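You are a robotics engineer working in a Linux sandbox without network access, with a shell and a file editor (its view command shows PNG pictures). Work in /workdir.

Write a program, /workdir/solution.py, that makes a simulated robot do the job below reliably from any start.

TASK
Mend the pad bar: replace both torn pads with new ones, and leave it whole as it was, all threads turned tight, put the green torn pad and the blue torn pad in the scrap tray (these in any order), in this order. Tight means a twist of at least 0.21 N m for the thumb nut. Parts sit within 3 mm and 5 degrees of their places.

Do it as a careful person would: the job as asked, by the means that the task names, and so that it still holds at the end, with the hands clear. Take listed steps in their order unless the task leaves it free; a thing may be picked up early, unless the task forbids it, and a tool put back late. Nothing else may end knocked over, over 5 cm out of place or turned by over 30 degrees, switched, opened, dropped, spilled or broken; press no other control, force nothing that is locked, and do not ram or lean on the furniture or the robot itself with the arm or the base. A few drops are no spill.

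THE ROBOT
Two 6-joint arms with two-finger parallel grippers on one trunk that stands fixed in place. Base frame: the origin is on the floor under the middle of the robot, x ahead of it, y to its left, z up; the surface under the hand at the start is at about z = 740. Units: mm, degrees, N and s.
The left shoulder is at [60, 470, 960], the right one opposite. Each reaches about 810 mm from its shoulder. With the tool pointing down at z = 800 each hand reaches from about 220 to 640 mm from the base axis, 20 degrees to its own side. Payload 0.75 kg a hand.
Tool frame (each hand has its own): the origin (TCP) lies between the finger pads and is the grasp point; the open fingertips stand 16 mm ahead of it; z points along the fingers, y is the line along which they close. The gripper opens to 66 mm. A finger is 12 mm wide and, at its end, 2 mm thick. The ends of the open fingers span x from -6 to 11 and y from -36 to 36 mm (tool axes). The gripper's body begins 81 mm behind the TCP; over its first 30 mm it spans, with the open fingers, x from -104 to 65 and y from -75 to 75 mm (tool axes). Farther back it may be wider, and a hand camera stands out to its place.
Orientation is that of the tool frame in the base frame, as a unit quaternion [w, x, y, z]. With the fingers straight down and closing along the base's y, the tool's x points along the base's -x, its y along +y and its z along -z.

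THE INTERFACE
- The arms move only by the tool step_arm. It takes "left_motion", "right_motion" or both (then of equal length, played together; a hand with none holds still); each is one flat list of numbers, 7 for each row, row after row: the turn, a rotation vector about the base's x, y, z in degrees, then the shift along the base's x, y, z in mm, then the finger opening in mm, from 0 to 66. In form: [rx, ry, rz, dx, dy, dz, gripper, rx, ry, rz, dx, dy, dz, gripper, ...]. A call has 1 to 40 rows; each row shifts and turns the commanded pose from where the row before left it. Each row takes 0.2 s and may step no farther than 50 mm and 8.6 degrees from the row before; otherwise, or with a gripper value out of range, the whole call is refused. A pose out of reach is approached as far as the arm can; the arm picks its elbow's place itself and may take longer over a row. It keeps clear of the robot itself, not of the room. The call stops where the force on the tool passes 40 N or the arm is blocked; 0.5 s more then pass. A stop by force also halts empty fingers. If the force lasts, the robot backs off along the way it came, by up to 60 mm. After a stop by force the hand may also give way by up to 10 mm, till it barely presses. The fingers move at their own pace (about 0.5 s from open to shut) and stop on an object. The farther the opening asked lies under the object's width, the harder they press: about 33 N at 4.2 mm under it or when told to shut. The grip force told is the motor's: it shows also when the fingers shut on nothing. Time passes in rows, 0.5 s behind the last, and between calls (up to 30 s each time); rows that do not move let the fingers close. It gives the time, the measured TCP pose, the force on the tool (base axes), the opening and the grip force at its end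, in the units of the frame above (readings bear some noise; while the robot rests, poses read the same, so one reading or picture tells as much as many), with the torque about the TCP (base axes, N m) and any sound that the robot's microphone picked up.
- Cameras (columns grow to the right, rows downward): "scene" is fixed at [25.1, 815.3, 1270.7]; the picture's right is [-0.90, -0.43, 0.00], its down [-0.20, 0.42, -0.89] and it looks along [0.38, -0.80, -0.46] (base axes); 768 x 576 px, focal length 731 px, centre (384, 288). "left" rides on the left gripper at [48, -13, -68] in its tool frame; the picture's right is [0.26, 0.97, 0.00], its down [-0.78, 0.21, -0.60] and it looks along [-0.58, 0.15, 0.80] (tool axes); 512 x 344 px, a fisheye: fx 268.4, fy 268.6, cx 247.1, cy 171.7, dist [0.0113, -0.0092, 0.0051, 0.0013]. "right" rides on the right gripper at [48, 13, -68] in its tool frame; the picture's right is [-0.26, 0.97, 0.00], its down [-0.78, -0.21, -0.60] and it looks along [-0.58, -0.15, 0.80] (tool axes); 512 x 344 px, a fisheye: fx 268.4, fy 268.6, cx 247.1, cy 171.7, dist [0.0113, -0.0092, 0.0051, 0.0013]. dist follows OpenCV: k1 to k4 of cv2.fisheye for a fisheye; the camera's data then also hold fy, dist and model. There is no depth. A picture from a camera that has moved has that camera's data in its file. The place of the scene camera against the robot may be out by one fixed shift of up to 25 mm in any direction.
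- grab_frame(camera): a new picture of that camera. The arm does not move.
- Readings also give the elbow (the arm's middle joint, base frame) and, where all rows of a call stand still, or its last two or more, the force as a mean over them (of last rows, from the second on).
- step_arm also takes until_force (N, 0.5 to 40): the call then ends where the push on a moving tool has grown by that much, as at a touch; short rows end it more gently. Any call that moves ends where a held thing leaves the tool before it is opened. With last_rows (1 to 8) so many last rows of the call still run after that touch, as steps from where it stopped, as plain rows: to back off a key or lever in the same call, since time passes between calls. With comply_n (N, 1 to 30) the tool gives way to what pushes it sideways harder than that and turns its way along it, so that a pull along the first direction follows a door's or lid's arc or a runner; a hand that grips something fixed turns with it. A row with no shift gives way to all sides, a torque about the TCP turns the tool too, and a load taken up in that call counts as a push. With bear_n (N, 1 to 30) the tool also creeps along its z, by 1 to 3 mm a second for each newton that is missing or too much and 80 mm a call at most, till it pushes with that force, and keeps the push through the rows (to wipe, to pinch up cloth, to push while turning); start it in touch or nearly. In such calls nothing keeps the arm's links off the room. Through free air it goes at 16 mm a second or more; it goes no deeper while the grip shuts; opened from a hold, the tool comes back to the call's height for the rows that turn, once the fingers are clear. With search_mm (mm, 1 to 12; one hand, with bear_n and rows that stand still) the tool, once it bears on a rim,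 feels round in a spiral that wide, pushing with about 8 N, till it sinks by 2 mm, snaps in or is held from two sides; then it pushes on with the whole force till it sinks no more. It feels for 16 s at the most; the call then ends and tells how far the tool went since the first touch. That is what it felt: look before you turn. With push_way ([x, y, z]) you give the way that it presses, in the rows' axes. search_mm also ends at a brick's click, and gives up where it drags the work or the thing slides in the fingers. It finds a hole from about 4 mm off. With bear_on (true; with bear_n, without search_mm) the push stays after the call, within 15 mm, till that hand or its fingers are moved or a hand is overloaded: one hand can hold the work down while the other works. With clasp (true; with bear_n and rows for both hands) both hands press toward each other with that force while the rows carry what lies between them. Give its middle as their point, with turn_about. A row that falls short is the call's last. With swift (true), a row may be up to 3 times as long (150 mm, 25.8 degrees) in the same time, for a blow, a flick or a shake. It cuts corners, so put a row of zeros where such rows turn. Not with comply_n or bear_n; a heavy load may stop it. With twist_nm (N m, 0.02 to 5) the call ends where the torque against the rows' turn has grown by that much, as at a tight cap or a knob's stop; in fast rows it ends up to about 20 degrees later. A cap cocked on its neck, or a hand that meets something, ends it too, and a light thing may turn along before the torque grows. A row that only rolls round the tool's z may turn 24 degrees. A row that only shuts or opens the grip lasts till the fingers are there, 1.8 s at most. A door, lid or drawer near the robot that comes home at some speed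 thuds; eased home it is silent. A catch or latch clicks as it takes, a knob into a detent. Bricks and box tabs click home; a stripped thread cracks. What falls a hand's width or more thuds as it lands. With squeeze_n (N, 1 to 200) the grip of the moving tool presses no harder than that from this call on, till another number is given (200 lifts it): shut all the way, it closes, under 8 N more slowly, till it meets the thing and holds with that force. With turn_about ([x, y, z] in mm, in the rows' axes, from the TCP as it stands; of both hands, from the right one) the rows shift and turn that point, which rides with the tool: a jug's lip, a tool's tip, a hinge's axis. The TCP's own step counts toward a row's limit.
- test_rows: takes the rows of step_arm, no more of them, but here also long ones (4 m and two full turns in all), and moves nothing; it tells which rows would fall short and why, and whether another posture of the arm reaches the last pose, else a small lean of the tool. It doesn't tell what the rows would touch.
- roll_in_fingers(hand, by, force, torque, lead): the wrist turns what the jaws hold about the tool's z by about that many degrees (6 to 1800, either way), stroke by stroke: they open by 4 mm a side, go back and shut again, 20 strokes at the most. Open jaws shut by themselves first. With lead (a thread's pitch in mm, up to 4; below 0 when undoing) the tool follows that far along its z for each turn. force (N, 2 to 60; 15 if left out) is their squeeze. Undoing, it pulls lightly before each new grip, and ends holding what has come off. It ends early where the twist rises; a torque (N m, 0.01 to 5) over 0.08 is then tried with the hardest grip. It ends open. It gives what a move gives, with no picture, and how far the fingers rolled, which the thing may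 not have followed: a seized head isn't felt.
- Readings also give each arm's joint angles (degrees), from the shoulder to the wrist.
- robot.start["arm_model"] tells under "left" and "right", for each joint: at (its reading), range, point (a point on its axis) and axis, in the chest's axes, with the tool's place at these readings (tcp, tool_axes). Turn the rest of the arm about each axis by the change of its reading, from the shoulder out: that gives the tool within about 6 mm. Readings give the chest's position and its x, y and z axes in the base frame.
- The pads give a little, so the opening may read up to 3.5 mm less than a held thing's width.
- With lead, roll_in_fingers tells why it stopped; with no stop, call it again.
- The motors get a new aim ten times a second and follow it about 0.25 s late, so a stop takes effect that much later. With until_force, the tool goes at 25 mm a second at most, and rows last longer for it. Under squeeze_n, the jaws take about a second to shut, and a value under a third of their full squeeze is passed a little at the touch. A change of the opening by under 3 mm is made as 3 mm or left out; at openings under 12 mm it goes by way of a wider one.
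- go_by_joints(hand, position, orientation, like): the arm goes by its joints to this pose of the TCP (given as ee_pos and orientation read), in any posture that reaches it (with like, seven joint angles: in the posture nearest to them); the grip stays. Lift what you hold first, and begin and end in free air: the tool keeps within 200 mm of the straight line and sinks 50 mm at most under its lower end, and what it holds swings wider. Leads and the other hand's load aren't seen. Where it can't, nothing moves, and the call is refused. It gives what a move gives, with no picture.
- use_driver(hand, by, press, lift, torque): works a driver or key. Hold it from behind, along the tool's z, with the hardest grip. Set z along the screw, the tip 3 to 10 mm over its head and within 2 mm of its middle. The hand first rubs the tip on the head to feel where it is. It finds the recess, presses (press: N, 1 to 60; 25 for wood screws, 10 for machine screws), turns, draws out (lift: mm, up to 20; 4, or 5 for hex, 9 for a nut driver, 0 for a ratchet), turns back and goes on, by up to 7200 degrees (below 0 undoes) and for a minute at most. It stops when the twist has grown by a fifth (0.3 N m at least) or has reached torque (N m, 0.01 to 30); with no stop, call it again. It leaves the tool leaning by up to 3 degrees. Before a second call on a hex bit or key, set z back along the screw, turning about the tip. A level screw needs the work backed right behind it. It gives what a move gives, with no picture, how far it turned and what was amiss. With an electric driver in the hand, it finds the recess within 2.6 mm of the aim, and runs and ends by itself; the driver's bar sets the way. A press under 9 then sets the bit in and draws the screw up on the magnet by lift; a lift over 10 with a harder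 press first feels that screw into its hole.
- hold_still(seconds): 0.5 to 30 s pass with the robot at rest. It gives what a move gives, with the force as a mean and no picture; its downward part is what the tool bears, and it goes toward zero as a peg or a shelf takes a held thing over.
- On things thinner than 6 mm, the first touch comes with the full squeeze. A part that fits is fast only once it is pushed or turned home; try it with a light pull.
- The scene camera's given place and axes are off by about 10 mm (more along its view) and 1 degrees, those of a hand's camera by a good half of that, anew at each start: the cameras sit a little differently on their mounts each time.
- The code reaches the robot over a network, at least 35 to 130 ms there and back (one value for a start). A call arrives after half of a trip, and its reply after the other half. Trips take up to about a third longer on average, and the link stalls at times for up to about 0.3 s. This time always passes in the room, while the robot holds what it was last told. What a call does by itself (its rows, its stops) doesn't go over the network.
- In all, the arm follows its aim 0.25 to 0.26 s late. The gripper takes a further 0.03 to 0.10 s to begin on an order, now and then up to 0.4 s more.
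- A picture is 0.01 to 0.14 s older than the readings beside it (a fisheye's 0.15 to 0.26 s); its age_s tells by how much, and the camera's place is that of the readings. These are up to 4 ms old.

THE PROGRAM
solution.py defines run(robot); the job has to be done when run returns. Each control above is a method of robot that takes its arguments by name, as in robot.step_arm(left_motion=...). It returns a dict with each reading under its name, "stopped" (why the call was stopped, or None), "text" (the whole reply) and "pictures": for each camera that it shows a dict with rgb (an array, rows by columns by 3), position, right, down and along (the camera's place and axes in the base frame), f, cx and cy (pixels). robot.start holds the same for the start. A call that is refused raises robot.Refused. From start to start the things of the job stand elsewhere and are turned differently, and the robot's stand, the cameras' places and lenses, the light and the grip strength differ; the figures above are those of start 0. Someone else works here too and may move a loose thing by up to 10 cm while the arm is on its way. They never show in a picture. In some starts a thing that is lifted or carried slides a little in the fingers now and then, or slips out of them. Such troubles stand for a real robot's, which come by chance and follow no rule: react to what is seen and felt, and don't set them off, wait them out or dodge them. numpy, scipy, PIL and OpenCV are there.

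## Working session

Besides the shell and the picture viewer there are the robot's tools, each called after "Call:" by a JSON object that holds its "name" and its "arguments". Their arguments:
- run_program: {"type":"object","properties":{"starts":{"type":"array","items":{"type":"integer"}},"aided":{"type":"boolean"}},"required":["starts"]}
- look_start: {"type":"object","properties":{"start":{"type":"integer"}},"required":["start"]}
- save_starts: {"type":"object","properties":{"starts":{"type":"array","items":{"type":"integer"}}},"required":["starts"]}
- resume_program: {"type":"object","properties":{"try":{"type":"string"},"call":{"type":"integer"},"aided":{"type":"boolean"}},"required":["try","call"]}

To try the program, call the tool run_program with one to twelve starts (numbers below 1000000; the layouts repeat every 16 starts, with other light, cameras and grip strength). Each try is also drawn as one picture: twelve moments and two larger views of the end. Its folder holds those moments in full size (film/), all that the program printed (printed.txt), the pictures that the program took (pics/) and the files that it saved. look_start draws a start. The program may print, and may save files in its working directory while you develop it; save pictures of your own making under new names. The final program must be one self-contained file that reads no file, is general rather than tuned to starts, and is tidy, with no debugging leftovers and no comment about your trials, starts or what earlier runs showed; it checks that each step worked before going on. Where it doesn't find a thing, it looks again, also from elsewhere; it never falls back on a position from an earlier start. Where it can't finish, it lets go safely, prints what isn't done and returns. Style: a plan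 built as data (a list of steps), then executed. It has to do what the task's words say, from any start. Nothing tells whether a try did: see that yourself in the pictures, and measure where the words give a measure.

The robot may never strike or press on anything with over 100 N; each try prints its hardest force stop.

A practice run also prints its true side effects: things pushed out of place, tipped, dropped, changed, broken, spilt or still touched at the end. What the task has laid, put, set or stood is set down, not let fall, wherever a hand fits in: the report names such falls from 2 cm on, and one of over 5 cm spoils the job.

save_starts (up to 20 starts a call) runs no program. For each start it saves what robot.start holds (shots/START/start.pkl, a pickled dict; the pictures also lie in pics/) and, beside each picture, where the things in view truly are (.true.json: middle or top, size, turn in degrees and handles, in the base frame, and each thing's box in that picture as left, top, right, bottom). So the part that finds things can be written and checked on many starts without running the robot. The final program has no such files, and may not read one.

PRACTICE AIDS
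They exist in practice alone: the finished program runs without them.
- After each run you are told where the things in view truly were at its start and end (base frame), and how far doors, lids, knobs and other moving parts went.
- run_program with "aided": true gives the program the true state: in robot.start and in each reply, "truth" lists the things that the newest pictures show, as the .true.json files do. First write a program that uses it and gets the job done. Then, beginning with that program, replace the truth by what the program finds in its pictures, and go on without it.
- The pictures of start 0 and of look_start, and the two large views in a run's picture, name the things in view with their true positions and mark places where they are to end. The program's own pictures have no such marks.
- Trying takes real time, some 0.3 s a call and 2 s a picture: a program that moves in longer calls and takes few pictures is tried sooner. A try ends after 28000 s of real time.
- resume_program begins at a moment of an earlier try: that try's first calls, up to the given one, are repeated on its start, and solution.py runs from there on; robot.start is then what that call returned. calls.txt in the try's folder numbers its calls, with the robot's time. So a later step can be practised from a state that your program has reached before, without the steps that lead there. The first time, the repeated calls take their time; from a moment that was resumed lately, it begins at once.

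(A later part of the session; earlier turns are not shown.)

```bash
cd /workdir/dev; cat p2_arm.py
```

```text
# ---------------------------------------------------------------- the arms

JOINTS = [0, 1, 3, 4, 5, 6]
# How many degrees each joint trails its command. A joint's lever is the mm by which a degree of it lifts the hand.
STICK = np.array([.27, .16, .5, .2, .14, .25])  # by friction
RUB = np.array([0, .07, 0, 0, 0, 0])            # by friction, for each mm of lever
SAG = np.array([0, .16, .07, 0, .04, 0])        # by the arm's weight, for each mm of lever
GIVE = .04                                      # by each newton of load, for each mm of lever

REACH = (225.0, 601.0)  # of the wrist from the shoulder
HAND = 199.7            # from the wrist to the TCP
STAND = (186.0, 858.0)  # how far forward and up the robot's stand keeps the hands away
OPEN = 66.0
# Three straight edges of the finger on the +y side, measured from its inner face.
FINGER_EDGES = np.array([[(-1.04, -.08, 16), (8.77, -.08, 16)], [(-23.2, 6.11, -45), (-1.04, -.08, 16)],
                         [(8.77, 1.92, 16), (16.98, 19.88, -25)]])
FINGER_HULLS = [
    [(9.2, -.3, 16.5), (-1.6, -.3, 16.5), (9.2, 2.5, 16.5), (-1.6, 2.5, 16.5), (-34, 8, -75), (18.5, 23, -30),
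     (12, 8, -75), (-20, 40, -75)],
    grid((0, 25), (13, 45), (-75, -31))]
FINGERS = {side: [Solid(np.array(h) * (1, side, 1)) for h in FINGER_HULLS] for side in (1, -1)}
FINGER_POINTS = np.vstack([np.linspace(a, b, 12) for a, b in (
    ((8.8, 0, 16), (14, 6, -45)), ((-1, 0, 16), (-23, 6, -45)), ((4, 2, 16), (0, 28, -45)),
    ((8.8, 2, 16), (21, 28, -45)), ((-1, 2, 16), (-23, 28, -45)))] + [grid((10, 23), (30, 45), [-33])])
BODY_POINTS = np.vstack([grid((-35, -5, 25), np.linspace(-72, 72, 7), [-81]), grid((38, 50, 62), (-25, 0, 25), [-60]),
                         grid(np.linspace(-104, 65, 9), np.linspace(-75, 75, 7), [-110]),
                         grid((-135, 70), (-75, 0, 75), (-120, -150))])


def hand_points(T, opening):
    fingers = [(FINGER_POINTS + Y * opening / 2) * (1, side, 1) for side in (1, -1)]
    return apply(T, np.vstack(fingers + [BODY_POINTS]))


class Shot(View):
    """A picture from a hand's camera, whose pose follows what is learnt about the arm afterwards."""

    def __init__(self, arm):
        super().__init__(arm.robot.grab_frame(camera=arm.side)["pictures"][arm.side])
        self.arm, self.q, self.width = arm, arm.q, arm.width
        self.update()

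    def update(self):
        self.hand = self.arm.true_pose(self.q)
        self.T = self.hand @ self.arm.mount
        return self

    def fingers(self):
        return [b for side in (1, -1) for b in placed(FINGERS[side], self.hand @ shift(y=side * self.width / 2))]


class Arm:
    """One arm: its kinematics, what the camera has taught about its errors, and moves that allow for friction.

    Poses passed in and out are true poses of the fingers, not those that the motors read.
    """

    def __init__(self, robot, side):
        self.robot, self.side = robot, side
        start = robot.start
        model, chest = start["arm_model"][side], np.round(start["chest position"])
        self.q0 = np.array(model["at"])[JOINTS]
        self.limits = np.array(model["range"])[JOINTS]
        self.points = np.array(model["point"])[JOINTS] + chest
        self.axes = np.array(model["axis"])[JOINTS]
        self.axes /= norm(self.axes, axis=1, keepdims=True)
        self.home = pose(Rotation.from_matrix(np.array(model["tool_axes"]).T).as_matrix(), model["tcp"] + chest)
        self.outward = np.sign(self.points[1, 1])
        # Errors: six joint zeros, the fingers' frame on the wrist (6), droop with reach (2), the stand (3).
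        self.errors = np.zeros(17)
        self.doubt = np.diag(np.array([3, 1.5, 1.8, 3, 3, 2.5, .8, .6, 1.2, .3, .3, .5, .15, .2, 20, 20, 2]) ** 2)
        self.read(start)
        self.q_seen = self.q
        self.mount = inv(self.forward(self.q)) @ View(start["pictures"][side]).T
        self.command = pose(DOWN, self.forward(self.q)[:3, 3] + (1, 0, 8))
        self.lag = np.zeros(6)  # the part of each joint's trail that is learnt on the way
        self.opening = OPEN
        self.rested = True
        self.load, self.hold = None, None  # the thing in the fingers and its pose in them

    # ---- kinematics

    def forward(self, q, jacobian=False):
        T, axes, points = np.eye(4), [], []
        for axis, point, turn in zip(self.axes, self.points, q - self.q0):
            axes.append(T[:3, :3] @ axis)
            points.append(apply(T, point))
            R = rot(axis * turn)
            T = T @ pose(R, point - R @ point)
        T = T @ self.home
        if not jacobian:
            return T
        return T, np.vstack([np.radians(np.cross(axes, T[:3, 3] - points)).T, np.transpose(axes)])

    def true_pose(self, q, errors=None):
        e = self.errors if errors is None else errors
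        reach = norm(self.forward(q)[:2, 3] - self.points[1, :2]) / 100 - 4.5
        q = q + e[:6] + np.r_[0, e[12:14] * reach, 0, 0, 0]
        return shift(*e[14:]) @ self.forward(q) @ pose(rot(e[9:12]), e[6:9])

    def solve(self, T, q, model=None):
        """Joint readings near q that put the fingers at T, or None."""
        scale = np.array([1, 1, 1, 3, 3, 3])
        for _ in range(30):
            miss = gap((model or self.true_pose)(q), T) * scale
            if abs(miss).max() < .01:
                return q
            J = self.forward(q + (0 if model else self.errors[:6]), True)[1] * scale[:, None]
            step = np.linalg.solve(J.T @ J + 1e-3 * np.eye(6), J.T @ miss)
            q = q + step * min(1, 20 / abs(step).max())
        return None

    @property
    def shoulder(self):
        return self.points[1] + self.errors[14:]

    def span(self, T):
        """From the shoulder to the wrist."""
        return T[:3, 3] - HAND * T[:3, 2] - self.shoulder

    def reaches(self, T):
        span = self.span(T)
        return norm(span[:2]) > REACH[0] and norm(span) < REACH[1]

    def posture(self, T):
        """Joint readings for T that keep away from the limits, or None."""
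        if not self.reaches(T):
            return None
        swing = -self.outward * heading(self.span(T))
        q = self.solve(T, np.array([swing, 25, 75, 0, 75, swing + self.outward * (heading(T[:3, 1]) - 90)]))
        if q is None:
            return None
        q[5] = wrap(q[5])
        free = (q > self.limits[:, 0] + 4).all() and (q < self.limits[:, 1] - 4).all()
        points = hand_points(self.forward(q), OPEN)
        barred = ((points[:, 0] < STAND[0]) & (points[:, 2] < STAND[1])).any()
        return q if free and q[4] > 15 and not barred else None

    def within_reach(self, T):
        """T, moved level toward the shoulder or away from it as far as needed."""
        span = self.span(T)
        far = norm(span[:2])
        fit = np.clip(far, REACH[0] + 1, np.sqrt((REACH[1] - 1) ** 2 - span[2] ** 2))
        return shift(*span[:2] * (fit / far - 1)) @ T

    @property
    def T(self):
        return self.true_pose(self.q)

    @property
    def p(self):
        return self.T[:3, 3]

    def extent(self, T):
        """Points on the hand and its load, with the hand at T."""
        points = hand_points(T, self.width)
        return np.vstack([points, apply(T @ self.hold, self.load.kind.cloud)]) if self.load else points

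    def read(self, reply):
        q = np.array(reply[self.side + "_joint angles"])[JOINTS]
        T, J = self.forward(q, True)
        J, miss = J[:3] / .04, (reply[self.side + "_ee_pos"] - T[:3, 3]) / .04
        self.q = q + np.linalg.solve(J.T @ J + np.eye(6) / .03 ** 2, J.T @ miss)
        self.width = reply[self.side + "_width"]
        self.force = np.array(reply[self.side + "_force"])
        self.torque = np.dot(reply[self.side + "_moment"], -T[:3, 2])

    # ---- camera and calibration

    def look(self):
        if not self.rested:
            self.rest()
        view = Shot(self)
        view.mask(view.fingers() + (self.load.bodies(self.T @ self.hold) if self.load else []))
        return view

    def calibrate_camera(self):
        """Finds how the camera sits against the fingers, from their edges at several openings."""
        shots = []
        for opening in (20, 42, OPEN):
            self.grip(opening)
            view = self.look()
            view.T = self.mount
            shots.append((view, self.width))
        t = np.linspace(.12, .9, 12)[:, None]

        def edges(D):
            for (view, width), side in product(shots, (1, -1)):
                for a, b in (FINGER_EDGES + Y * width / 2) * (1, side, 1):
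                    points = apply(D, a + (b - a) * t)
                    along = side * (view.pixel(points + 1e-3 * (b - a)) - view.pixel(points))
                    n = along[:, ::-1] * (1, -1) / norm(along, axis=1, keepdims=True)
                    yield view, points, n, np.full(len(t), COLOUR["black"]), np.full(len(t), COLOUR["table"])

        fit = Fit(edges, self.mount[:3, 3], [6, 6, 6, .5, .5, .5], (40, 30, 20, 10, 5, 3, 3))
        if fit.share > .6:
            self.mount = inv(fit.D) @ self.mount
        return fit.share > .6

    def realign(self, D):
        """Takes it that all that was reckoned so far truly lies moved by the level motion D."""
        self.errors[14:16] += (apply(D, self.shoulder) - self.shoulder)[:2]
        self.errors[0] -= self.outward * heading(D[:3, 0])

    def localise(self, view, landmarks, others, spans):
        """Refines the arm's errors from a picture of landmarks; gives how far that moved the hand, or None."""
        travel = min(abs(view.q - self.q_seen).max(), 60) / 60
        self.doubt = self.doubt + np.diag(np.r_[[.04, .04, .06, .08, .08, .08], [.15] * 3, [0] * 8] ** 2) * travel
        self.q_seen, T = view.q, view.update().hand
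        H = np.column_stack([gap(T, self.true_pose(view.q, self.errors + e)) * 100 for e in np.eye(17) * .01])
        spread = H @ self.doubt @ H.T
        loose = 2 * spread + np.diag(np.array([1.5, 1.5, 1.5, .6, .6, .6]) ** 2)
        fit = fit_bodies([view], landmarks, others, T[:3, 3], loose, spans)
        if fit.found < 40 or fit.share < .45:
            return None
        noise = inv(fit.info * .3 + inv(loose) * .01) + np.diag(np.array([.15, .15, .2, .08, .08, .08]) ** 2)
        seen = -np.linalg.solve(fit.info + inv(loose) * .01, (fit.info + inv(loose)) @ fit.x)
        gain = self.doubt @ H.T @ inv(spread + noise)
        self.errors = self.errors + gain @ seen
        self.doubt = self.doubt - gain @ H @ self.doubt
        return norm(gap(T, view.update().hand)[:3])

    # ---- motion

    def aim(self, q, way=0, press=0.0):
        """The command that takes the joints to q, each moving its way, and presses down there with so many newtons."""
        lever = self.forward(q, True)[1][2]
        borne = (self.load.kind.weight if self.load else 0) - press
        return self.forward(q + self.lag + lever * (SAG + GIVE * borne) + way * (STICK + RUB * abs(lever)))

    def send(self, commands, opening=None):
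        """Plays commanded poses, a row or more each."""
        self.opening, self.rested = self.opening if opening is None else opening, False
        rows, last = [], self.command
        for T in commands:
            step = gap(last, T)
            spin = norm(np.cross(step[3:], last[:3, 2])) + norm(step[:3]) < 1e-3
            n = int(max(norm(step[:3]) / 45, norm(step[3:]) / (23.9 if spin else 8.4))) + 1
            rows += [[*step[3:] / n, *step[:3] / n, self.opening]] * n
            last = T
        for i in range(0, len(rows), 40):
            reply = self.robot.step_arm(**{self.side + "_motion": np.ravel(rows[i:i + 40]).tolist()})
            self.read(reply)
            if reply["stopped"]:
                self.command = self.forward(self.q)
                raise Trouble(f"the {self.side} arm stopped: {reply['stopped'].split(': ', 1)[-1].split(';')[0]}")
        self.command = last

    def rest(self):
        """Sets the command where no joint is urged either way, so that the arm neither creeps nor presses."""
        self.send([self.aim(self.q)])
        self.rested = True

    def grip(self, opening):
        self.send([self.aim(self.q)] + [self.aim(self.q)] * 2, opening)

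    def follow(self, postures, free=True, press=0.0):
        """Goes through the postures, one to a row. In free air it learns from where it comes to rest."""
        commands, last, way, run = [], self.q.copy(), np.zeros(6), np.zeros(6)
        for q in postures:
            step = (q - last) * (abs(q - last) > .06)
            run = run * (step * way >= 0) + abs(step)
            way, last = np.where(step == 0, way, np.sign(step)), last + step
            commands.append(self.aim(q, way, press))
        self.send(commands)
        if free:
            self.lag += .35 * np.clip(q - self.q, -1, 1) * (run > .3)

    def postures(self, poses):
        path = [self.q]
        for T in poses:
            q = self.solve(T, path[-1])
            if q is None or (q < self.limits[:, 0]).any() or (q > self.limits[:, 1]).any():
                raise Trouble(f"the {self.side} arm cannot reach {T[:3, 3].round()}")
            path.append(q)
        return path[1:]

    def line(self, T, pace):
        start = self.T
        step = gap(start, T)
        n = int(max(norm(step[:3]) / pace, norm(step[3:]) / 7.5)) + 1
        return self.postures([twist(step * k / n, start[:3, 3]) @ start for k in range(1, n + 1)])

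    def move(self, T, pace=15.0, **options):
        """Goes straight to T, pace mm to a row."""
        self.follow(self.line(T, pace), **options)

    def approach(self, T, within=1.0, tries=3, pace=8.0):
        """Comes down on T with a run-up for every joint, which is the only way they stop where they should."""
        for _ in range(tries):
            miss = gap(self.T, T)
            if norm(miss[:3] * (1, 1, .5)) < within and norm(miss[3:]) < .7 * within:
                return
            path = self.line(shift(z=6) @ T, pace)
            goal = self.solve(T, path[-1])
            run = goal - path[-1]
            run = np.where(run < -.01, -1, 1) * np.maximum(abs(run), .4)
            self.follow(path[:-1] + [goal - run * k for k in (1, 1, .75, .5, .25, 0)])

    def roll(self, by):
        """Turns the last joint alone; above 0 is anticlockwise from above."""
        n = int(abs(by) / 23) + 1
        self.send([self.command @ yawed(-by * k / n) for k in range(1, n + 1)])
```

```bash
cd /workdir/dev; cat p3_model.py p4_bench.py
```

```text
# ---------------------------------------------------------------- the things (origins under their middles)

TABLE_Z = 740.0
BASE_TOP, PLATE_SEAT, SPACER_SEAT, NUT_SEAT, STUD_TOP = 20.0, 32.0, 40.0, 64.0, 76.0
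THREAD, PITCH = 7.5, 1.25
STUD_Y = {"left": 142.0, "right": -142.0}
SLOT_Y = {"green": 96.0, "red": 32.0, "white": -32.0, "blue": -96.0}
DOME = [(19.05, 12), (18.6, 19), (17.7, 25), (16.05, 30.9), (13.9, 36), (11.15, 40), (8.4, 43.4), (5.1, 45.35), (.1, 46)]
BOTH = (-1, 1)


@dataclass
class Kind:
    solids: list
    marks: list                   # groups of (colour, points) by which it is found
    period: float = 360           # the turn after which it looks the same
    berth: float = 8              # the room that hands keep from it
    pinch: tuple = (3.5, 12, 0)   # x and z of the point between the fingers that takes it, and its height on it
    grips: tuple = ()             # the hand's turns against it
    opening: float = OPEN
    width: tuple = (0, 0)         # what the opening may read when it is held
    entry: float = 0              # how far above its seat in the bar it first meets a rim
    weight: float = 0

    def __post_init__(self):
        self.points = np.vstack([solid.points for solid in self.solids])
        self.radius = norm(self.points[:, :2], axis=1).max()
        low, high = self.points.min(0), self.points.max(0)
        self.height = high[2]
        self.cloud = grid(*(np.linspace(a, b, int((b - a) / 15) + 2) for a, b in zip(low, high)))

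    def grasp(self, yaw, lean):
        """The hand's pose against the thing."""
        x, z, height = self.pinch
        return shift(z=height) @ yawed(yaw) @ pose(rot(Y * lean) @ DOWN) @ shift(-x, 0, -z)

    def yaws(self, step):
        return np.arange(0, self.period or 1, step)


def around(x, y, z):
    return np.vstack([grid((-x, x), (-.7 * y, 0, .7 * y), [z]), grid((-.7 * x, 0, .7 * x), (-y, y), [z])])


def pad(colour, torn=False):
    solids = [box((-24, 24), (-24, 24), (0, 12), "wood"), lathe(DOME, colour)]
    if torn:
        solids = [solids[0], lathe(DOME[:4], colour), lathe(DOME[3:], "any", traced=False)]
    marks = [(colour, ring(15, 16, 8)), ("black" if torn else colour, ring(4, 41, 6)),
             ("wood", grid((-20, 20), (-20, 20), [12])), ("table", around(31, 31, 6))]
    return Kind(solids, marks, 90, pinch=(3.5, 12, 7.5), grips=(0, 90, 180, 270), width=(41, 50), entry=3, weight=.4)


BASE = Kind(
    [box((-47.1, 32), (-160.6, 160.6), (19.9, 20), "metal"),
     box((-47.1, 32), (-160.6, 160.6), (0, 19.8), "table", traced=False)]
    + [box((-44, -33.1), (y - 20, y + 20), (20.1, 20.2), colour, traced=colour != "white") for colour, y in SLOT_Y.items()]
    + [box((-11.4, 11.4), (s * 160.6, s * 181), (3.1, 3.2), "metal") for s in BOTH]
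    + [box((-27.5, 27.5), (y + s * 24.7, y + s * 27.5), (20, 23), "metal", traced=False)
       for y in SLOT_Y.values() for s in BOTH]
    + [lathe([(4, 20), (4, 75), (3, 76)], at=(0, y), sides=12) for y in STUD_Y.values()],
    [("red", np.vstack([ring(9, 80, 4, (0, y)) for y in STUD_Y.values()] + [ring(8, 50, 4, (0, SLOT_Y["red"]))])),
     ("white", ring(8, 50, 4, (0, SLOT_Y["white"]))), ("black", grid((-19, 19), (-125, -64, 0, 64, 125), [40])),
     ("table", grid((-68, 52), (-140, -70, 0, 70, 140), [20]))],
    berth=1.5)
PLATE = Kind(
    [box((-26.9, 26.9), (-158, 158), (0, 8), "black", bores=[(y, 20.7) for y in SLOT_Y.values()])],
    [("black", grid((-17, 0, 17), (-150, -128, -64, 0, 64, 128, 150), [8])),
     ("table", grid((-8, 8), SLOT_Y.values(), [4])), ("table", around(38, 168, 4))],
    180, 3, (3.5, 12, 5), (90, 270), OPEN, (50, 57), STUD_TOP - PLATE_SEAT, .9)
SPACER = Kind(
    [lathe([(9, 23.9), (9, 24)], "chrome"), lathe([(5, 24.1), (5, 24.2)], "any"), lathe([(9, 0), (9, 23.8)], "table", traced=False)],
    [("chrome", ring(7, 24, 10)), ("table", ring(13, 24, 10))],
    0, 4, (3.5, 12, 10), tuple(range(0, 360, 30)), 36, (13, 20), STUD_TOP - SPACER_SEAT, .3)
NUT = Kind(
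    [lathe([(13.7, 8.6), (13.7, 19)], "red"), lathe([(4.15, 19.6), (4.15, 19.7)], "black"), lathe([(7, 0), (7, 8.6)])]
    + [lathe([(4.93, 8.6), (4.93, 19)], "red", 10.9 * rot(Z * a)[:2, 0], 12) for a in range(30, 390, 60)],
    [("red", ring(9, 17, 8)), ("red", apply(yawed(30), ring(14.3, 19, 6))), ("table", ring(23, 14, 10))],
    60, 4, (.7, 5.8, 13.8), tuple(range(30, 390, 60)), 44, (24, 33), STUD_TOP - NUT_SEAT - THREAD, .1)
TRAY = Kind(
    [box((-82, 82), (-57, 57), (0, 1), "yellow", traced=False)]
    + [box((s * 82, s * 85), (-50, 50), (0, 30), "yellow") for s in BOTH]
    + [box((-75, 75), (s * 57, s * 60), (0, 30), "yellow") for s in BOTH]
    + [Solid([(s * x, t * y, z) for x, y in ((75, 60), (72, 57), (82, 47), (85, 50), (82, 57)) for z in (0, 30)],
             "yellow", False) for s in BOTH for t in BOTH],
    [("yellow", around(78, 53, 30)), ("table", around(96, 71, 26))],
    180, 4)
TRAY_FLOOR = 4.0
LEAFLET = Kind(
    [Solid([(x, y, z) for x, z in ((-96, 0), (57, 265), (96, 0)) for y in (-210, 210)], "white")],
    [("white", np.vstack([grid([-96 + z * 153 / 265], np.linspace(-200, 200, 11), [z]) for z in (8, 70, 140)])),
     ("table", grid([-106], np.linspace(-200, 200, 9), [0])), ("table", grid((-90, -70), (-222, 222), [0]))],
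    berth=15)


class Thing:
    def __init__(self, name, kind, seat=None):
        self.name, self.kind, self.seat = name, kind, seat
        self.T = None        # its pose, once known
        self.seated = False  # it sits at its seat in the bar
        self.lost = False    # it has fallen or been pushed, and T is only where it was last
        self.firm = False    # it has not stirred since the start, so it serves as a landmark

    def bodies(self, T=None):
        return placed(self.kind.solids, self.T if T is None else T)


def all_things():
    things = [Thing("bar", BASE, shift()), Thing("plate", PLATE, shift(z=PLATE_SEAT)),
              Thing("tray", TRAY), Thing("leaflet", LEAFLET)]
    for side, y in STUD_Y.items():
        things += [Thing(f"{side} spacer", SPACER, shift(0, y, SPACER_SEAT)), Thing(f"{side} nut", NUT, shift(0, y, NUT_SEAT))]
    for colour, y in SLOT_Y.items():
        seat = shift(0, y, BASE_TOP)
        if colour in ("green", "blue"):
            things += [Thing(f"torn {colour} pad", pad(colour, True), seat), Thing(f"new {colour} pad", pad(colour), seat)]
        else:
            things.append(Thing(f"{colour} pad", pad(colour), seat))
    return {thing.name: thing for thing in things}


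# ---------------------------------------------------------------- what is where, and what can be reached

AREA = np.array([(150, -550), (850, 700)])  # the part of the table that is searched
CELL = 5
LEANS = (0, -8, 8, -14, 14, -20, 20, -26, 26, -32)


def effort(arm, hands, rise):
    """How unwelcome these poses are to an arm, which is least exact stretched out, folded up or twisted."""
    spans = hands[..., :3, 3] - HAND * hands[..., :3, 2] - arm.shoulder
    far, near = np.maximum(norm(spans, axis=-1), norm(spans + Z * rise, axis=-1)), norm(spans[..., :2], axis=-1)
    twisted = wrap(heading(hands[..., :3, 1]) - 90 - heading(spans))
    cost = (np.maximum(far - 500, 0) / 55) ** 2 + (np.maximum(320 - near, 0) / 55) ** 2 + (twisted / 130) ** 2
    return np.where((far < REACH[1] - 1) & (near > REACH[0] + 1) & (abs(twisted) < 166), cost, np.inf)


def cheapest(costs, count=None):
    """The indices of the finite costs, the lowest first."""
    order = np.argsort(costs, axis=None)[:count]
    return zip(*np.unravel_index(order[np.isfinite(costs.flat[order])], costs.shape))


def lookup(chart, points):
    cells = np.rint((points - AREA[0]) / CELL).astype(int).clip(0, np.subtract(chart.shape, 1))
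    return chart[cells[..., 0], cells[..., 1]]


class Bench:
    """The things on the table: finding them in pictures, and choosing grasps and places for them."""

    def __init__(self, arms):
        self.arms = arms
        self.things = all_things()
        self.bar = self.things["bar"]
        self.floor = None  # the cells of the table on which nothing unknown stands

    def standing(self, *left_out):
        left_out += tuple(arm.load for arm in self.arms)
        return [thing for thing in self.things.values() if thing.T is not None and not thing.lost and thing not in left_out]

    def bodies(self, *left_out):
        return [body for thing in self.standing(*left_out) for body in thing.bodies()]

    def seat(self, thing):
        return self.bar.T @ thing.seat

    def room(self, points, *left_out):
        """How far the points keep from the table and from the berths of the things."""
        return min([points[:, 2].min() - TABLE_Z]
                   + [clearance(points, thing.bodies()) - thing.kind.berth for thing in self.standing(*left_out)])

    # ---- finding

    def localise(self, view, spans=(10, 5, 3)):
        """Corrects the arm that took the picture by the parts of the bar that it shows."""
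        firm = [thing for thing in self.standing() if thing.firm]
        arm = view.arm
        others = self.bodies(*firm) + (arm.load.bodies(view.hand @ arm.hold) if arm.load else [])
        return arm.localise(view, [body for thing in firm for body in thing.bodies()], others, spans) is not None

    def align(self, views):
        """Finds the bar in an arm's first pictures and ties that arm to it."""
        sightings = [(*search([view], BASE.marks, *AREA, TABLE_Z, range(-45, 46, 3), 4), view) for view in views]
        sightings = sorted((s for s in sightings if s[1] > .45), key=lambda s: -s[1])
        if not sightings:
            return False
        T, _, best = sightings[0]
        if self.bar.T is None:
            for thing in self.things.values():
                if thing.seat is not None and not thing.name.startswith("new"):
                    thing.T, thing.seated, thing.firm = T @ thing.seat, True, True
        best.arm.realign(self.bar.T @ inv(T))
        if not self.localise(best, (15, 15, 10, 5, 3, 3)):
            return False
        for _, _, view in sightings[1:]:
            self.localise(view, (20, 15, 10, 5, 3, 3))
        return True

    def find(self, thing, views, within=None):
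        """Finds a thing that stands on the table, anywhere or within so far of where it was."""
        kind = thing.kind
        low, high = AREA if within is None else (thing.T[:2, 3] - within, thing.T[:2, 3] + within)
        step = np.clip(kind.radius / 12, 1.5, 6)

        taken = self.footprints([other for other in self.standing(thing) if kind.radius < other.kind.radius * 1.1])

        def vacant(cells):
            return 1 - lookup(taken, cells)

        yaws = kind.yaws(np.degrees(step / kind.radius))
        T, score = search([view.update() for view in views], kind.marks, low, high, TABLE_Z, yaws, step, vacant)
        prior = [2 * step, 2 * step, 2, .5, .5, 3 * np.degrees(step / kind.radius)]
        fit = fit_bodies(views, thing.bodies(T), self.bodies(thing), T[:3, 3], prior, (8, 5, 3, 3))
        self.note("find", thing, score, fit)
        if score < .45 or fit.found < 15 or fit.share < .3:
            return False
        T = fit.D @ T
        yaw, was = heading(T[:3, 0]), 0 if thing.T is None else heading(thing.T[:3, 0])
        thing.T = shift(*T[:2, 3], TABLE_Z) @ yawed(was + wrap(yaw - was, kind.period) if kind.period else was)
        thing.seated = thing.firm = thing.lost = False
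        return True

    def refit(self, thing, view, T, spread, axes=np.eye(3)):
        """The pose near T at which a picture shows the thing, or None. The spread is given along these axes."""
        axes = np.kron(np.eye(2), axes)
        prior = axes @ np.diag(np.square(spread)) @ axes.T
        starts = [T @ yawed(yaw) for yaw in ((0, 20, -20) if thing.kind is NUT else [0])]
        pivot = apply(T, Z * thing.kind.pinch[2])
        spans = (20, 12, 6, 3, 3) if view.arm.load is thing else (10, 5, 3, 3)
        fit, T = max(((fit_bodies([view], thing.bodies(start), self.bodies(thing), pivot, prior, spans), start)
                      for start in starts), key=lambda pair: pair[0].share)
        self.note("refit", thing, 0, fit)
        return fit.D @ T if fit.found >= 12 and fit.share > .4 else None

    def note(self, *what):
        pass

    def footprints(self, things):
        covered = np.zeros(plane(*AREA, CELL).shape[:2], np.uint8)
        for thing in things:
            cells = (apply(thing.T, thing.kind.points)[:, :2] - AREA[0]) / CELL
            cv2.fillConvexPoly(covered, cv2.convexHull(np.rint(cells[:, ::-1]).astype(np.int32)), 1)
        return covered

    def map_floor(self, views):
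        like, shown = layer([view.update() for view in views], plane(*AREA, CELL), TABLE_Z, "table")
        seen = ((like * shown).max(0) > .5).astype(np.uint8)
        known = cv2.dilate(self.footprints(self.standing()), np.ones((9, 9)))
        self.floor = cv2.morphologyEx(seen | known, cv2.MORPH_CLOSE, np.ones((3, 3)))
        self.floor[[0, -1]] = self.floor[:, [0, -1]] = 0

    # ---- choosing

    def rise(self, thing, T):
        """How far a thing has to be lifted straight up from T to be free."""
        return 10 + (thing.kind.entry if T[2, 3] > TABLE_Z + 10 else 0)

    def opening(self, thing, T):
        """How far the fingers open round a thing at T: in the tray, no farther than needed."""
        return thing.kind.width[1] + 5 if abs(T[2, 3] - TABLE_Z - TRAY_FLOOR) < 1 else thing.kind.opening

    def allows(self, arm, thing, T, G):
        """Whether the hand fits round the thing at T in the grasp G, and can come and go."""
        hands = [shift(z=z) @ T @ G for z in (0, self.rise(thing, T))]
        points = np.vstack([hand_points(hand, self.opening(thing, T)) for hand in hands])
        return self.room(points, thing) > 0 and all(arm.posture(hand) is not None for hand in hands)

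    def ways(self, thing, poses, start=None):
        """(cost, arm, grasp, pose) for each grasp that suits the thing at one of the poses and at start, cheapest first."""
        grasps, leans = zip(*((thing.kind.grasp(yaw, lean), lean) for yaw, lean in product(thing.kind.grips, LEANS)))
        grasps = np.array(grasps)[:, None]
        costs = np.abs(leans)[:, None] / 7
        for ends in [poses] if start is None else [poses, [start]]:
            costs = costs + [effort(arm, np.array(ends) @ grasps, self.rise(thing, ends[0])) for arm in self.arms]
        wanted = {}
        for a, g, i in cheapest(costs):
            arm, G = self.arms[a], grasps[g, 0]
            if (a, g) not in wanted:
                wanted[a, g] = start is None or self.allows(arm, thing, start, G)
            if wanted[a, g] and self.allows(arm, thing, poses[i], G):
                wanted[a, g] = False
                yield costs[a, g, i], arm, G, poses[i]

    def spot(self, arm, thing, G, onward=()):
        """The cost and pose of a free place for the thing in the grasp G, where one of the onward ways can take it up."""
        space = cv2.distanceTransform(self.floor & ~self.footprints(self.standing(thing)), cv2.DIST_L2, 5) * CELL
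        cells, turns = plane(*AREA, 3 * CELL).reshape(-1, 2), np.arange(-180, 180, 15)
        spots = np.array([[yawed(heading(thing.T[:3, 0]) + turn)] * len(cells) for turn in turns])
        spots[..., :2, 3], spots[..., 2, 3] = cells, TABLE_Z
        sole = thing.kind.cloud[thing.kind.cloud[:, 2] == 0]
        under = np.array([cells[:, None] + sole @ T[:2, :3].T for T in spots[:, 0]])
        margin = lookup(space, under).min(2)
        costs = np.where(margin < 15, np.inf, (np.maximum(50 - margin, 0) / 15) ** 2) + effort(arm, spots @ G, 10)
        costs += (norm(cells - thing.T[:2, 3], axis=1) + abs(turns[:, None]) * (1 + thing.kind.radius / 60)) / 150
        if onward:
            costs = costs + [cost + effort(taker, spots @ grasp, 10) for cost, taker, grasp, _ in onward]
        else:
            # Where both hands reach is kept free for passing things over.
            other = self.arms[1 - self.arms.index(arm)]
            costs = costs[None] + 2 * (norm(cells - other.shoulder[:2], axis=1) < REACH[1] + 90)
        for way, turn, cell in cheapest(costs, 60):
            hands = [(arm, G)] + [onward[way][1:3]] if onward else [(arm, G)]
            if all(self.allows(hand, thing, spots[turn, cell], grasp) for hand, grasp in hands):
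                return costs[way, turn, cell], spots[turn, cell]
        return np.inf, None

    def route(self, thing, goals):
        """The arm, grasp and end of the thing's next move toward one of the goals; with none, to any free place."""
        for _, *way in self.ways(thing, goals, thing.T) if goals else ():
            return way
        onward = list(islice(self.ways(thing, goals), 12)) if goals else []
        best = (np.inf,)
        if onward or not goals:
            for cost, arm, G, _ in islice(self.ways(thing, [thing.T]), 10):
                more, spot = self.spot(arm, thing, G, onward) if cost < best[0] - 1 else (np.inf, None)
                if cost + more < best[0]:
                    best = cost + more, arm, G, spot
        if best[0] == np.inf:
            raise Trouble(f"no hand can move the {thing.name}")
        return best[1:]

    def seats(self, thing):
        """The thing's seat, at each turn at which it fits there. The plate keeps its way round."""
        step = {PLATE.period: 360, 0: 30}.get(thing.kind.period, thing.kind.period if thing.kind is not NUT else 30)
        return [self.seat(thing) @ yawed(yaw) for yaw in range(0, 360, step)]

    def tray_places(self, thing):
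        """Free poses on the tray's floor; in an empty tray, only those that leave most room for another pad."""
        tray = self.things["tray"]
        inside = [other for other in self.standing(thing, tray) if self.in_tray(other)]
        bodies = [body for other in inside + [tray] for body in other.bodies()]
        places = [tray.T @ shift(x, y, TRAY_FLOOR) @ yawed(yaw) for x, y, yaw in
                  product(range(-44, 45, 11) if inside else (-44, 44), range(-22, 23, 11), range(0, 90, 15))]
        sides = thing.kind.cloud[thing.kind.cloud[:, 2] > 5]
        return [T @ yawed(yaw) for T in places if clearance(apply(T, sides), bodies) > 7 for yaw in range(0, 360, 90)]

    def in_tray(self, thing):
        return (abs((inv(self.things["tray"].T) @ thing.T)[:2, 3]) < (62, 37)).all()

    def sweep(self, nut):
        """How to turn a nut on its stud: the arm, its lean, and the lowest yaw and the width of a stroke."""
        seat, best = self.seat(nut), (np.inf,)
        for lean, arm in product([lean for lean in LEANS if lean <= 0], self.arms):
            middle = heading(seat[:3, 3] - arm.shoulder)
            at = shift(*seat[:3, 3])
            for arc in (300, 240, 180, 120, 60) if lean == 0 else (120, 60):
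                grasps = [NUT.grasp(middle + turn, lean) for turn in np.linspace(-arc / 2 - 5, arc / 2 + 5, arc // 20 + 1)]
                cost = effort(arm, at @ grasps, 15).max() - (arc / 260) ** 2 + abs(lean) / 5 + 60 / arc
                if cost < best[0] and all(self.allows(arm, nut, at, G) for G in grasps):
                    best = cost, arm, lean, middle - arc / 2, arc
        if best[0] == np.inf:
            raise Trouble(f"no hand can turn the {nut.name}")
        return best[1:]
```

```bash
cd /workdir/dev; cat p5_job.py
```

```text
# ---------------------------------------------------------------- the work

REST = np.array([9, -8, 132, 0, 70, 8.0])
LOOKOUTS = np.array([(5, -14, 118, 0, 61, 0), (15, -9, 112, 0, 87, 0), (30, -1, 104, 0, 68, 0),
                     (50, -5, 108, 0, 87, 0), (68, 21, 72, 0, 96, 0), (52, 21, 73, 0, 81, 0)], float)
TIGHT = .55  # N m as the wrist reads it, its own friction included


class Job:
    """The steps of the plan. Each one raises Trouble unless it has worked, and can then be tried again."""

    def __init__(self, robot):
        self.arms = [Arm(robot, side) for side in ("left", "right")]
        self.bench = Bench(self.arms)
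        self.things = self.bench.things
        self.out = []  # the arms that are not at rest

    def note(self, *what):
        pass

    # ---- getting about

    def travel(self, arm, end):
        """Takes an arm through free air to a posture, over whatever stands in the way."""
        def room(postures):
            return self.bench.room(np.vstack([arm.extent(arm.true_pose(q)) for q in postures]))

        if end is not REST:
            self.retire(*(other for other in self.arms if other is not arm))
            self.out = [arm]
        ends = [(q, arm.true_pose(q)) for q in (arm.q, end)]
        wanted = min(room([arm.q]), room([end]), 14) - 2
        for z in np.arange(max(T[2, 3] for _, T in ends), 1090, 15):
            stops = [arm.q, *(arm.solve(arm.within_reach(shift(z=z - T[2, 3]) @ T), q) for q, T in ends), end]
            path = []
            for a, b, pace in zip(stops, stops[1:], (25, 35, 18)):
                step = gap(arm.forward(a), arm.forward(b))
                rows = int(max(norm(step[:3]) / pace, abs(b - a).max() / 7) + .97)
                path += list(np.linspace(a, b, rows + 1)[1:]) + [b] * (rows > 0)
            if not path or room(path) > wanted:
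                return arm.follow(path + [end])
        raise Trouble(f"the {arm.side} arm has no free way")

    def retire(self, *arms):
        for arm in arms:
            if arm in self.out:
                self.travel(arm, REST)
                self.out.remove(arm)

    def hover(self, arm, hand, height):
        """Goes to a free pose about so high over the hand's pose."""
        for z in range(int(height), 260, 10):
            T = arm.within_reach(shift(z=z) @ hand)
            q = arm.posture(T)
            if q is not None and self.bench.room(arm.extent(T)) > 4:
                return self.travel(arm, q)
        raise Trouble(f"the {arm.side} hand finds no room over {hand[:3, 3].round()}")

    def lift(self, arm, by, pace=10.0):
        arm.move(arm.within_reach(shift(z=by) @ arm.T), pace, free=False)

    # ---- looking

    def look(self, arm):
        """Takes a picture, and learns from it where the hand is and how its load sits in it."""
        view = arm.look()
        if arm.load:
            spread = [3, .7, 4, 1.5, 1.5 if arm.load.kind is SPACER else 4, 10 if arm.load.kind is NUT else 3]
            T = self.bench.refit(arm.load, view, view.hand @ arm.hold, spread, view.hand[:3, :3])
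            if T is None:
                raise Trouble(f"the {arm.load.name} is not in the fingers as it should be")
            self.note("hold", arm.load.name, gap(arm.hold, inv(view.hand) @ T))
            arm.hold = inv(view.hand) @ T
        self.bench.localise(view)
        return view

    def sweep(self, arm):
        views = []
        for posture in LOOKOUTS:
            self.travel(arm, posture)
            views.append(arm.look())
        return views

    def peer(self, arm, point, height, turn):
        """Looks at a point from above, with the hand turned so far from straight ahead."""
        self.hover(arm, shift(*point) @ yawed(heading(point - arm.shoulder) + turn) @ pose(DOWN), height)
        return self.look(arm)

    def locate(self, thing, view):
        """Finds a thing that stands on the table: in the picture, else round where it was, else anywhere."""
        if self.bench.find(thing, [view], 25) or self.bench.find(thing, [view], 140):
            return
        for turn in (0, -60, 60):
            if self.bench.find(thing, [self.peer(view.arm, thing.T[:3, 3], 170, turn)], 160):
                return
        if not self.bench.find(thing, [view for arm in self.arms for view in self.sweep(arm)]):
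            raise Trouble(f"the {thing.name} is nowhere to be seen")

    def check_seat(self, thing, view, height=0.0):
        """Measures a part that is in the bar, so far over its seat; gives how far off it is, or None if unseen."""
        seat = shift(z=height) @ self.bench.seat(thing)
        T = shift(*seat[:3, 3] - thing.T[:3, 3]) @ thing.T
        T = self.bench.refit(thing, view, T, [1, 1, 3, 2, 2, 10 if thing.kind is NUT else 1])
        if T is None:
            return None
        thing.T = shift(*T[:2, 3], seat[2, 3]) @ yawed(heading(T[:3, 0]))
        self.note("seat", thing.name, T[:3, 3] - seat[:3, 3], tilt(T))
        return T[:3, 3] - seat[:3, 3]

    def survey(self):
        """Calibrates each hand's camera, ties each arm to the bar and finds all loose things."""
        self.out = list(self.arms)
        self.retire(*self.arms)
        views = []
        for arm in self.arms:
            if not arm.calibrate_camera():
                raise Trouble(f"the {arm.side} camera does not see its fingers")
            own = self.sweep(arm)
            if not self.bench.align(own):
                raise Trouble(f"the {arm.side} camera does not find the bar")
            views += own
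            if not self.bench.find(self.things["leaflet"], views):
                raise Trouble("the leaflet is nowhere to be seen")
            for y, height, turn in ((0, 190, 0), (60, 140, 70), (-60, 140, -70)):
                views.append(self.peer(arm, apply(self.bench.bar.T, (0, y + 40 * arm.outward, 0)), height, turn))
        for name in ("tray", "new green pad", "new blue pad"):
            if not self.bench.find(self.things[name], views):
                raise Trouble(f"the {name} is nowhere to be seen")
        self.bench.map_floor(views)

    # ---- taking and putting

    def pinch(self, arm, thing):
        arm.grip(0)
        if not thing.kind.width[0] < arm.width < thing.kind.width[1]:
            raise Trouble(f"the fingers did not close on the {thing.name}")

    def descend(self, arm, thing, hand):
        """Brings the open fingers down round the thing."""
        arm.grip(self.bench.opening(thing, thing.T))
        arm.approach(shift(z=min(thing.kind.height - thing.kind.pinch[2], 18) + 20 - thing.kind.pinch[1]) @ hand, 2)
        arm.move(hand, 4, free=False)
        arm.approach(hand, 1.5, 2, 4)

    def take(self, thing, goals):
        """Picks a thing up; gives the arm and where it is to take it, which is one of the goals or on the way to them."""
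        for _ in range(5):
            arm, G, end = self.bench.route(thing, goals(thing))
            was = thing.T
            self.hover(arm, was @ G, 50)
            view = self.look(arm)
            if not thing.seated:
                self.locate(thing, view)
            elif self.check_seat(thing, view) is None:
                self.note("unseen")
            moved = gap(was, thing.T)
            if norm(moved[:3]) < 8 and norm(moved[3:]) < 6 and (view.q == arm.q).all():
                break
        else:
            raise Trouble(f"the {thing.name} does not stay where it is seen")
        self.descend(arm, thing, thing.T @ G)
        self.note("take", thing.name, arm.side, gap(thing.T @ G, arm.T))
        self.pinch(arm, thing)
        self.pull(arm, thing)
        return arm, end

    def pull(self, arm, thing):
        """Lifts what the fingers have closed on straight up, till it is free."""
        start = arm.T
        arm.load, arm.hold = thing, inv(start) @ thing.T
        thing.seated = thing.firm = False
        arm.move(shift(z=self.bench.rise(thing, thing.T)) @ start, 4, free=False)
        self.lift(arm, 15)
        self.look(arm)

    def release(self, arm):
        thing = arm.load
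        T = arm.T @ arm.hold
        arm.grip(self.bench.opening(thing, thing.T))
        arm.load, thing.T = None, shift(*T[:2, 3], thing.T[2, 3]) @ yawed(heading(T[:3, 0]))
        arm.move(shift(z=15) @ arm.T, 5, free=False)
        self.lift(arm, 35)

    def set_down(self, arm, goal):
        thing = arm.load
        self.hover(arm, goal @ inv(arm.hold), 35)
        self.look(arm)
        hand = goal @ inv(arm.hold)
        arm.approach(shift(z=8) @ hand, 2.5)
        arm.move(shift(z=-2.5) @ hand, 2.5, free=False)
        self.note("down", thing.name, gap(hand, arm.T), arm.force)
        thing.T = goal
        self.release(arm)

    def bring(self, thing, goals):
        """Picks a thing up in a grasp that reaches one of the goals, passing it over the table if need be."""
        for _ in range(4):
            arm, end = self.take(thing, goals)
            if any(np.allclose(end, goal, atol=3) for goal in goals(thing)) and end[2, 3] > TABLE_Z:
                return arm, end
            self.set_down(arm, end)
            self.locate(thing, self.look(arm))
        raise Trouble(f"the {thing.name} cannot be brought any nearer")

    def insert(self, arm, goal):
        """Lowers the load into its seat, lifting it and aiming anew whenever it lands on a rim."""
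        thing, entry = arm.load, arm.load.kind.entry
        rests = THREAD if thing.kind is NUT else 0
        goal = shift(z=rests) @ goal
        self.hover(arm, goal @ inv(arm.hold), max(entry + 15, 40))
        for attempt in range(16):
            self.look(arm)
            hand = goal @ inv(arm.hold)
            arm.approach(shift(z=entry + 3) @ hand, .6, 4)
            before = gap(hand, arm.T)
            arm.move(shift(z=max(entry - 8, -4)) @ hand, 2, free=False)
            self.note("insert", thing.name, before, gap(hand, arm.T), arm.force)
            if thing.kind is PLATE:
                self.look(arm)
                self.note("   plate", gap(goal, arm.T @ arm.hold))
                hand = goal @ inv(arm.hold)
            if arm.p[2] - hand[2, 3] < entry - 2 and tilt(arm.T @ arm.hold) < (2 if thing.kind is PLATE else 9):
                arm.move(shift(z=-4) @ hand, 4, free=False)
                self.note("   in", gap(hand, arm.T), arm.force)
                if arm.p[2] - hand[2, 3] < 1.5:
                    thing.T = goal
                    self.release(arm)
                    thing.seated = True
                    return
            arm.move(shift(z=entry + 12) @ hand, 4, free=False)
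        raise Trouble(f"the {thing.name} does not go in")

    # ---- nuts

    def strokes(self, nut, way, height):
        """Grips a nut on its stud again and again; yields the arm and a function that turns it by up to one stroke.

        The way is 1 to undo it and -1 to do it up; height() is how far over its seat it is to be gripped.
        """
        arm, lean, low, arc = self.bench.sweep(nut)
        seat = self.bench.seat(nut)[:3, 3]
        first, last = (low, low + arc)[::way]

        def hand(yaw):
            return shift(*seat + Z * height()) @ NUT.grasp(yaw, lean)

        def turn(start, end):
            if lean:
                count = int(abs(end - start) / 7.5) + 1
                arm.follow(arm.postures([hand(yaw) for yaw in np.linspace(start, end, count + 1)[1:]]), free=False)
            else:
                arm.roll(end - start)

        self.hover(arm, hand(first + way * 30), 45)
        if self.check_seat(nut, self.look(arm), nut.T[2, 3] - seat[2]) is None:
            raise Trouble(f"the {nut.name} is not on its stud")
        yaw = first + way * (way * (heading(nut.T[:3, 0]) + 30 - first) % 60)
        nut.firm = False
        self.descend(arm, nut, hand(yaw))
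        while True:
            self.pinch(arm, nut)
            yield arm, turn, yaw, last
            arm.grip(NUT.opening)
            turn(last, first)
            yaw = first
            arm.approach(hand(yaw), 2, 2)

    def unscrew(self, nut):
        if not nut.seated:
            return
        turned, full = 0, THREAD / PITCH * 360
        for arm, turn, start, end in self.strokes(nut, 1, lambda: np.interp(turned, (0, full), (-4, THREAD))):
            turn(start, end)
            turned += end - start
            self.note("undo", turned, arm.width, arm.p - self.bench.seat(nut)[:3, 3], arm.torque)
            if turned > full:
                before = arm.T
                arm.move(shift(z=8) @ before, 2, free=False)
                self.note("pull", arm.p - before[:3, 3], arm.force)
                if arm.p[2] - before[2, 3] > 3:
                    break
            if turned > 2 * full:
                raise Trouble(f"the {nut.name} does not come off")
        nut.T = shift(*self.bench.seat(nut)[:2, 3], arm.p[2] - 19.6) @ yawed(heading(arm.T[:3, 1]) - 120)
        self.pull(arm, nut)
        self.set_aside(arm)

    def set_aside(self, arm):
        thing = arm.load
        _, spot = self.bench.spot(arm, thing, inv(arm.hold))
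        if spot is None:
            raise Trouble(f"there is no place for the {thing.name}")
        self.set_down(arm, spot)
        self.locate(thing, self.look(arm))

    def tighten(self, nut):
        turned, full = 0, THREAD / PITCH * 360
        for arm, turn, yaw, end in self.strokes(nut, -1, lambda: np.interp(turned, (0, full), (THREAD - 4, -4))):
            torques = []
            while yaw > end + 1 and arm.torque < TIGHT:
                step = min(6 if arm.torque > .3 else 20, yaw - end)
                turn(yaw, yaw - step)
                yaw, turned = yaw - step, turned + step
                torques.append(arm.torque)
            self.note("tighten", turned, arm.width, arm.p - self.bench.seat(nut)[:3, 3], np.array(torques))
            if arm.torque >= TIGHT:
                break
            if turned > 2 * full:
                raise Trouble(f"the {nut.name} does not get tight")
        arm.grip(NUT.opening)
        arm.move(shift(z=20) @ arm.T, 5, free=False)
        self.lift(arm, 30)
        self.check_seat(nut, self.look(arm))

    # ---- the steps

    def remove(self, thing):
        if thing.seated:
            arm, end = self.take(thing, lambda _: [])
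            self.set_down(arm, end)
            self.locate(thing, self.look(arm))

    def fit(self, thing):
        arm, end = self.bring(thing, self.bench.seats)
        self.insert(arm, end)
        self.check_seat(thing, self.look(arm), THREAD if thing.kind is NUT else 0)
        thing.firm = thing.kind not in (NUT, SPACER)

    def scrap(self, thing):
        arm, end = self.bring(thing, self.bench.tray_places)
        self.set_down(arm, end)

    def recover(self):
        for arm in self.out:
            thing = arm.load
            if thing and arm.width > 8:
                self.lift(arm, 30, 4)
                self.set_aside(arm)
                continue
            if thing:
                thing.T, thing.lost, arm.load = arm.T @ arm.hold, True, None
            arm.grip(min(max(arm.opening, arm.width + 10), OPEN))
            self.lift(arm, 40, 5)
            arm.grip(OPEN)
        for thing in self.things.values():
            if thing.lost:
                self.hunt(thing)

    def hunt(self, thing):
        arm, point = self.out[0], np.r_[thing.T[:2, 3], TABLE_Z]
        views = [self.peer(arm, point, height, turn) for height, turn in ((190, 0), (150, 70), (150, -70))]
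        if not self.bench.find(thing, views, 160):
            raise SystemError(f"the {thing.name} is not found")

    def withdraw(self):
        self.retire(*self.arms)


PLAN = [
    ("survey",),
    ("unscrew", "left nut"), ("remove", "left spacer"), ("unscrew", "right nut"), ("remove", "right spacer"),
    ("remove", "plate"),
    ("remove", "torn green pad"), ("remove", "torn blue pad"),
    ("fit", "new blue pad"), ("fit", "new green pad"),
    ("fit", "plate"), ("fit", "left spacer"), ("fit", "right spacer"),
    ("fit", "right nut"), ("tighten", "right nut"), ("fit", "left nut"), ("tighten", "left nut"),
    ("scrap", "torn green pad"), ("scrap", "torn blue pad"),
    ("withdraw",),
]



def perform(job, step):
    action, *names = step
    for attempt in range(5):
        try:
            if attempt:
                job.recover()
            getattr(job, action)(*[job.things[name] for name in names])
            return True
        except Trouble as trouble:
            print(f"{' '.join(step)}: {trouble}")
            job.note("TROUBLE", trouble)
    return False
```

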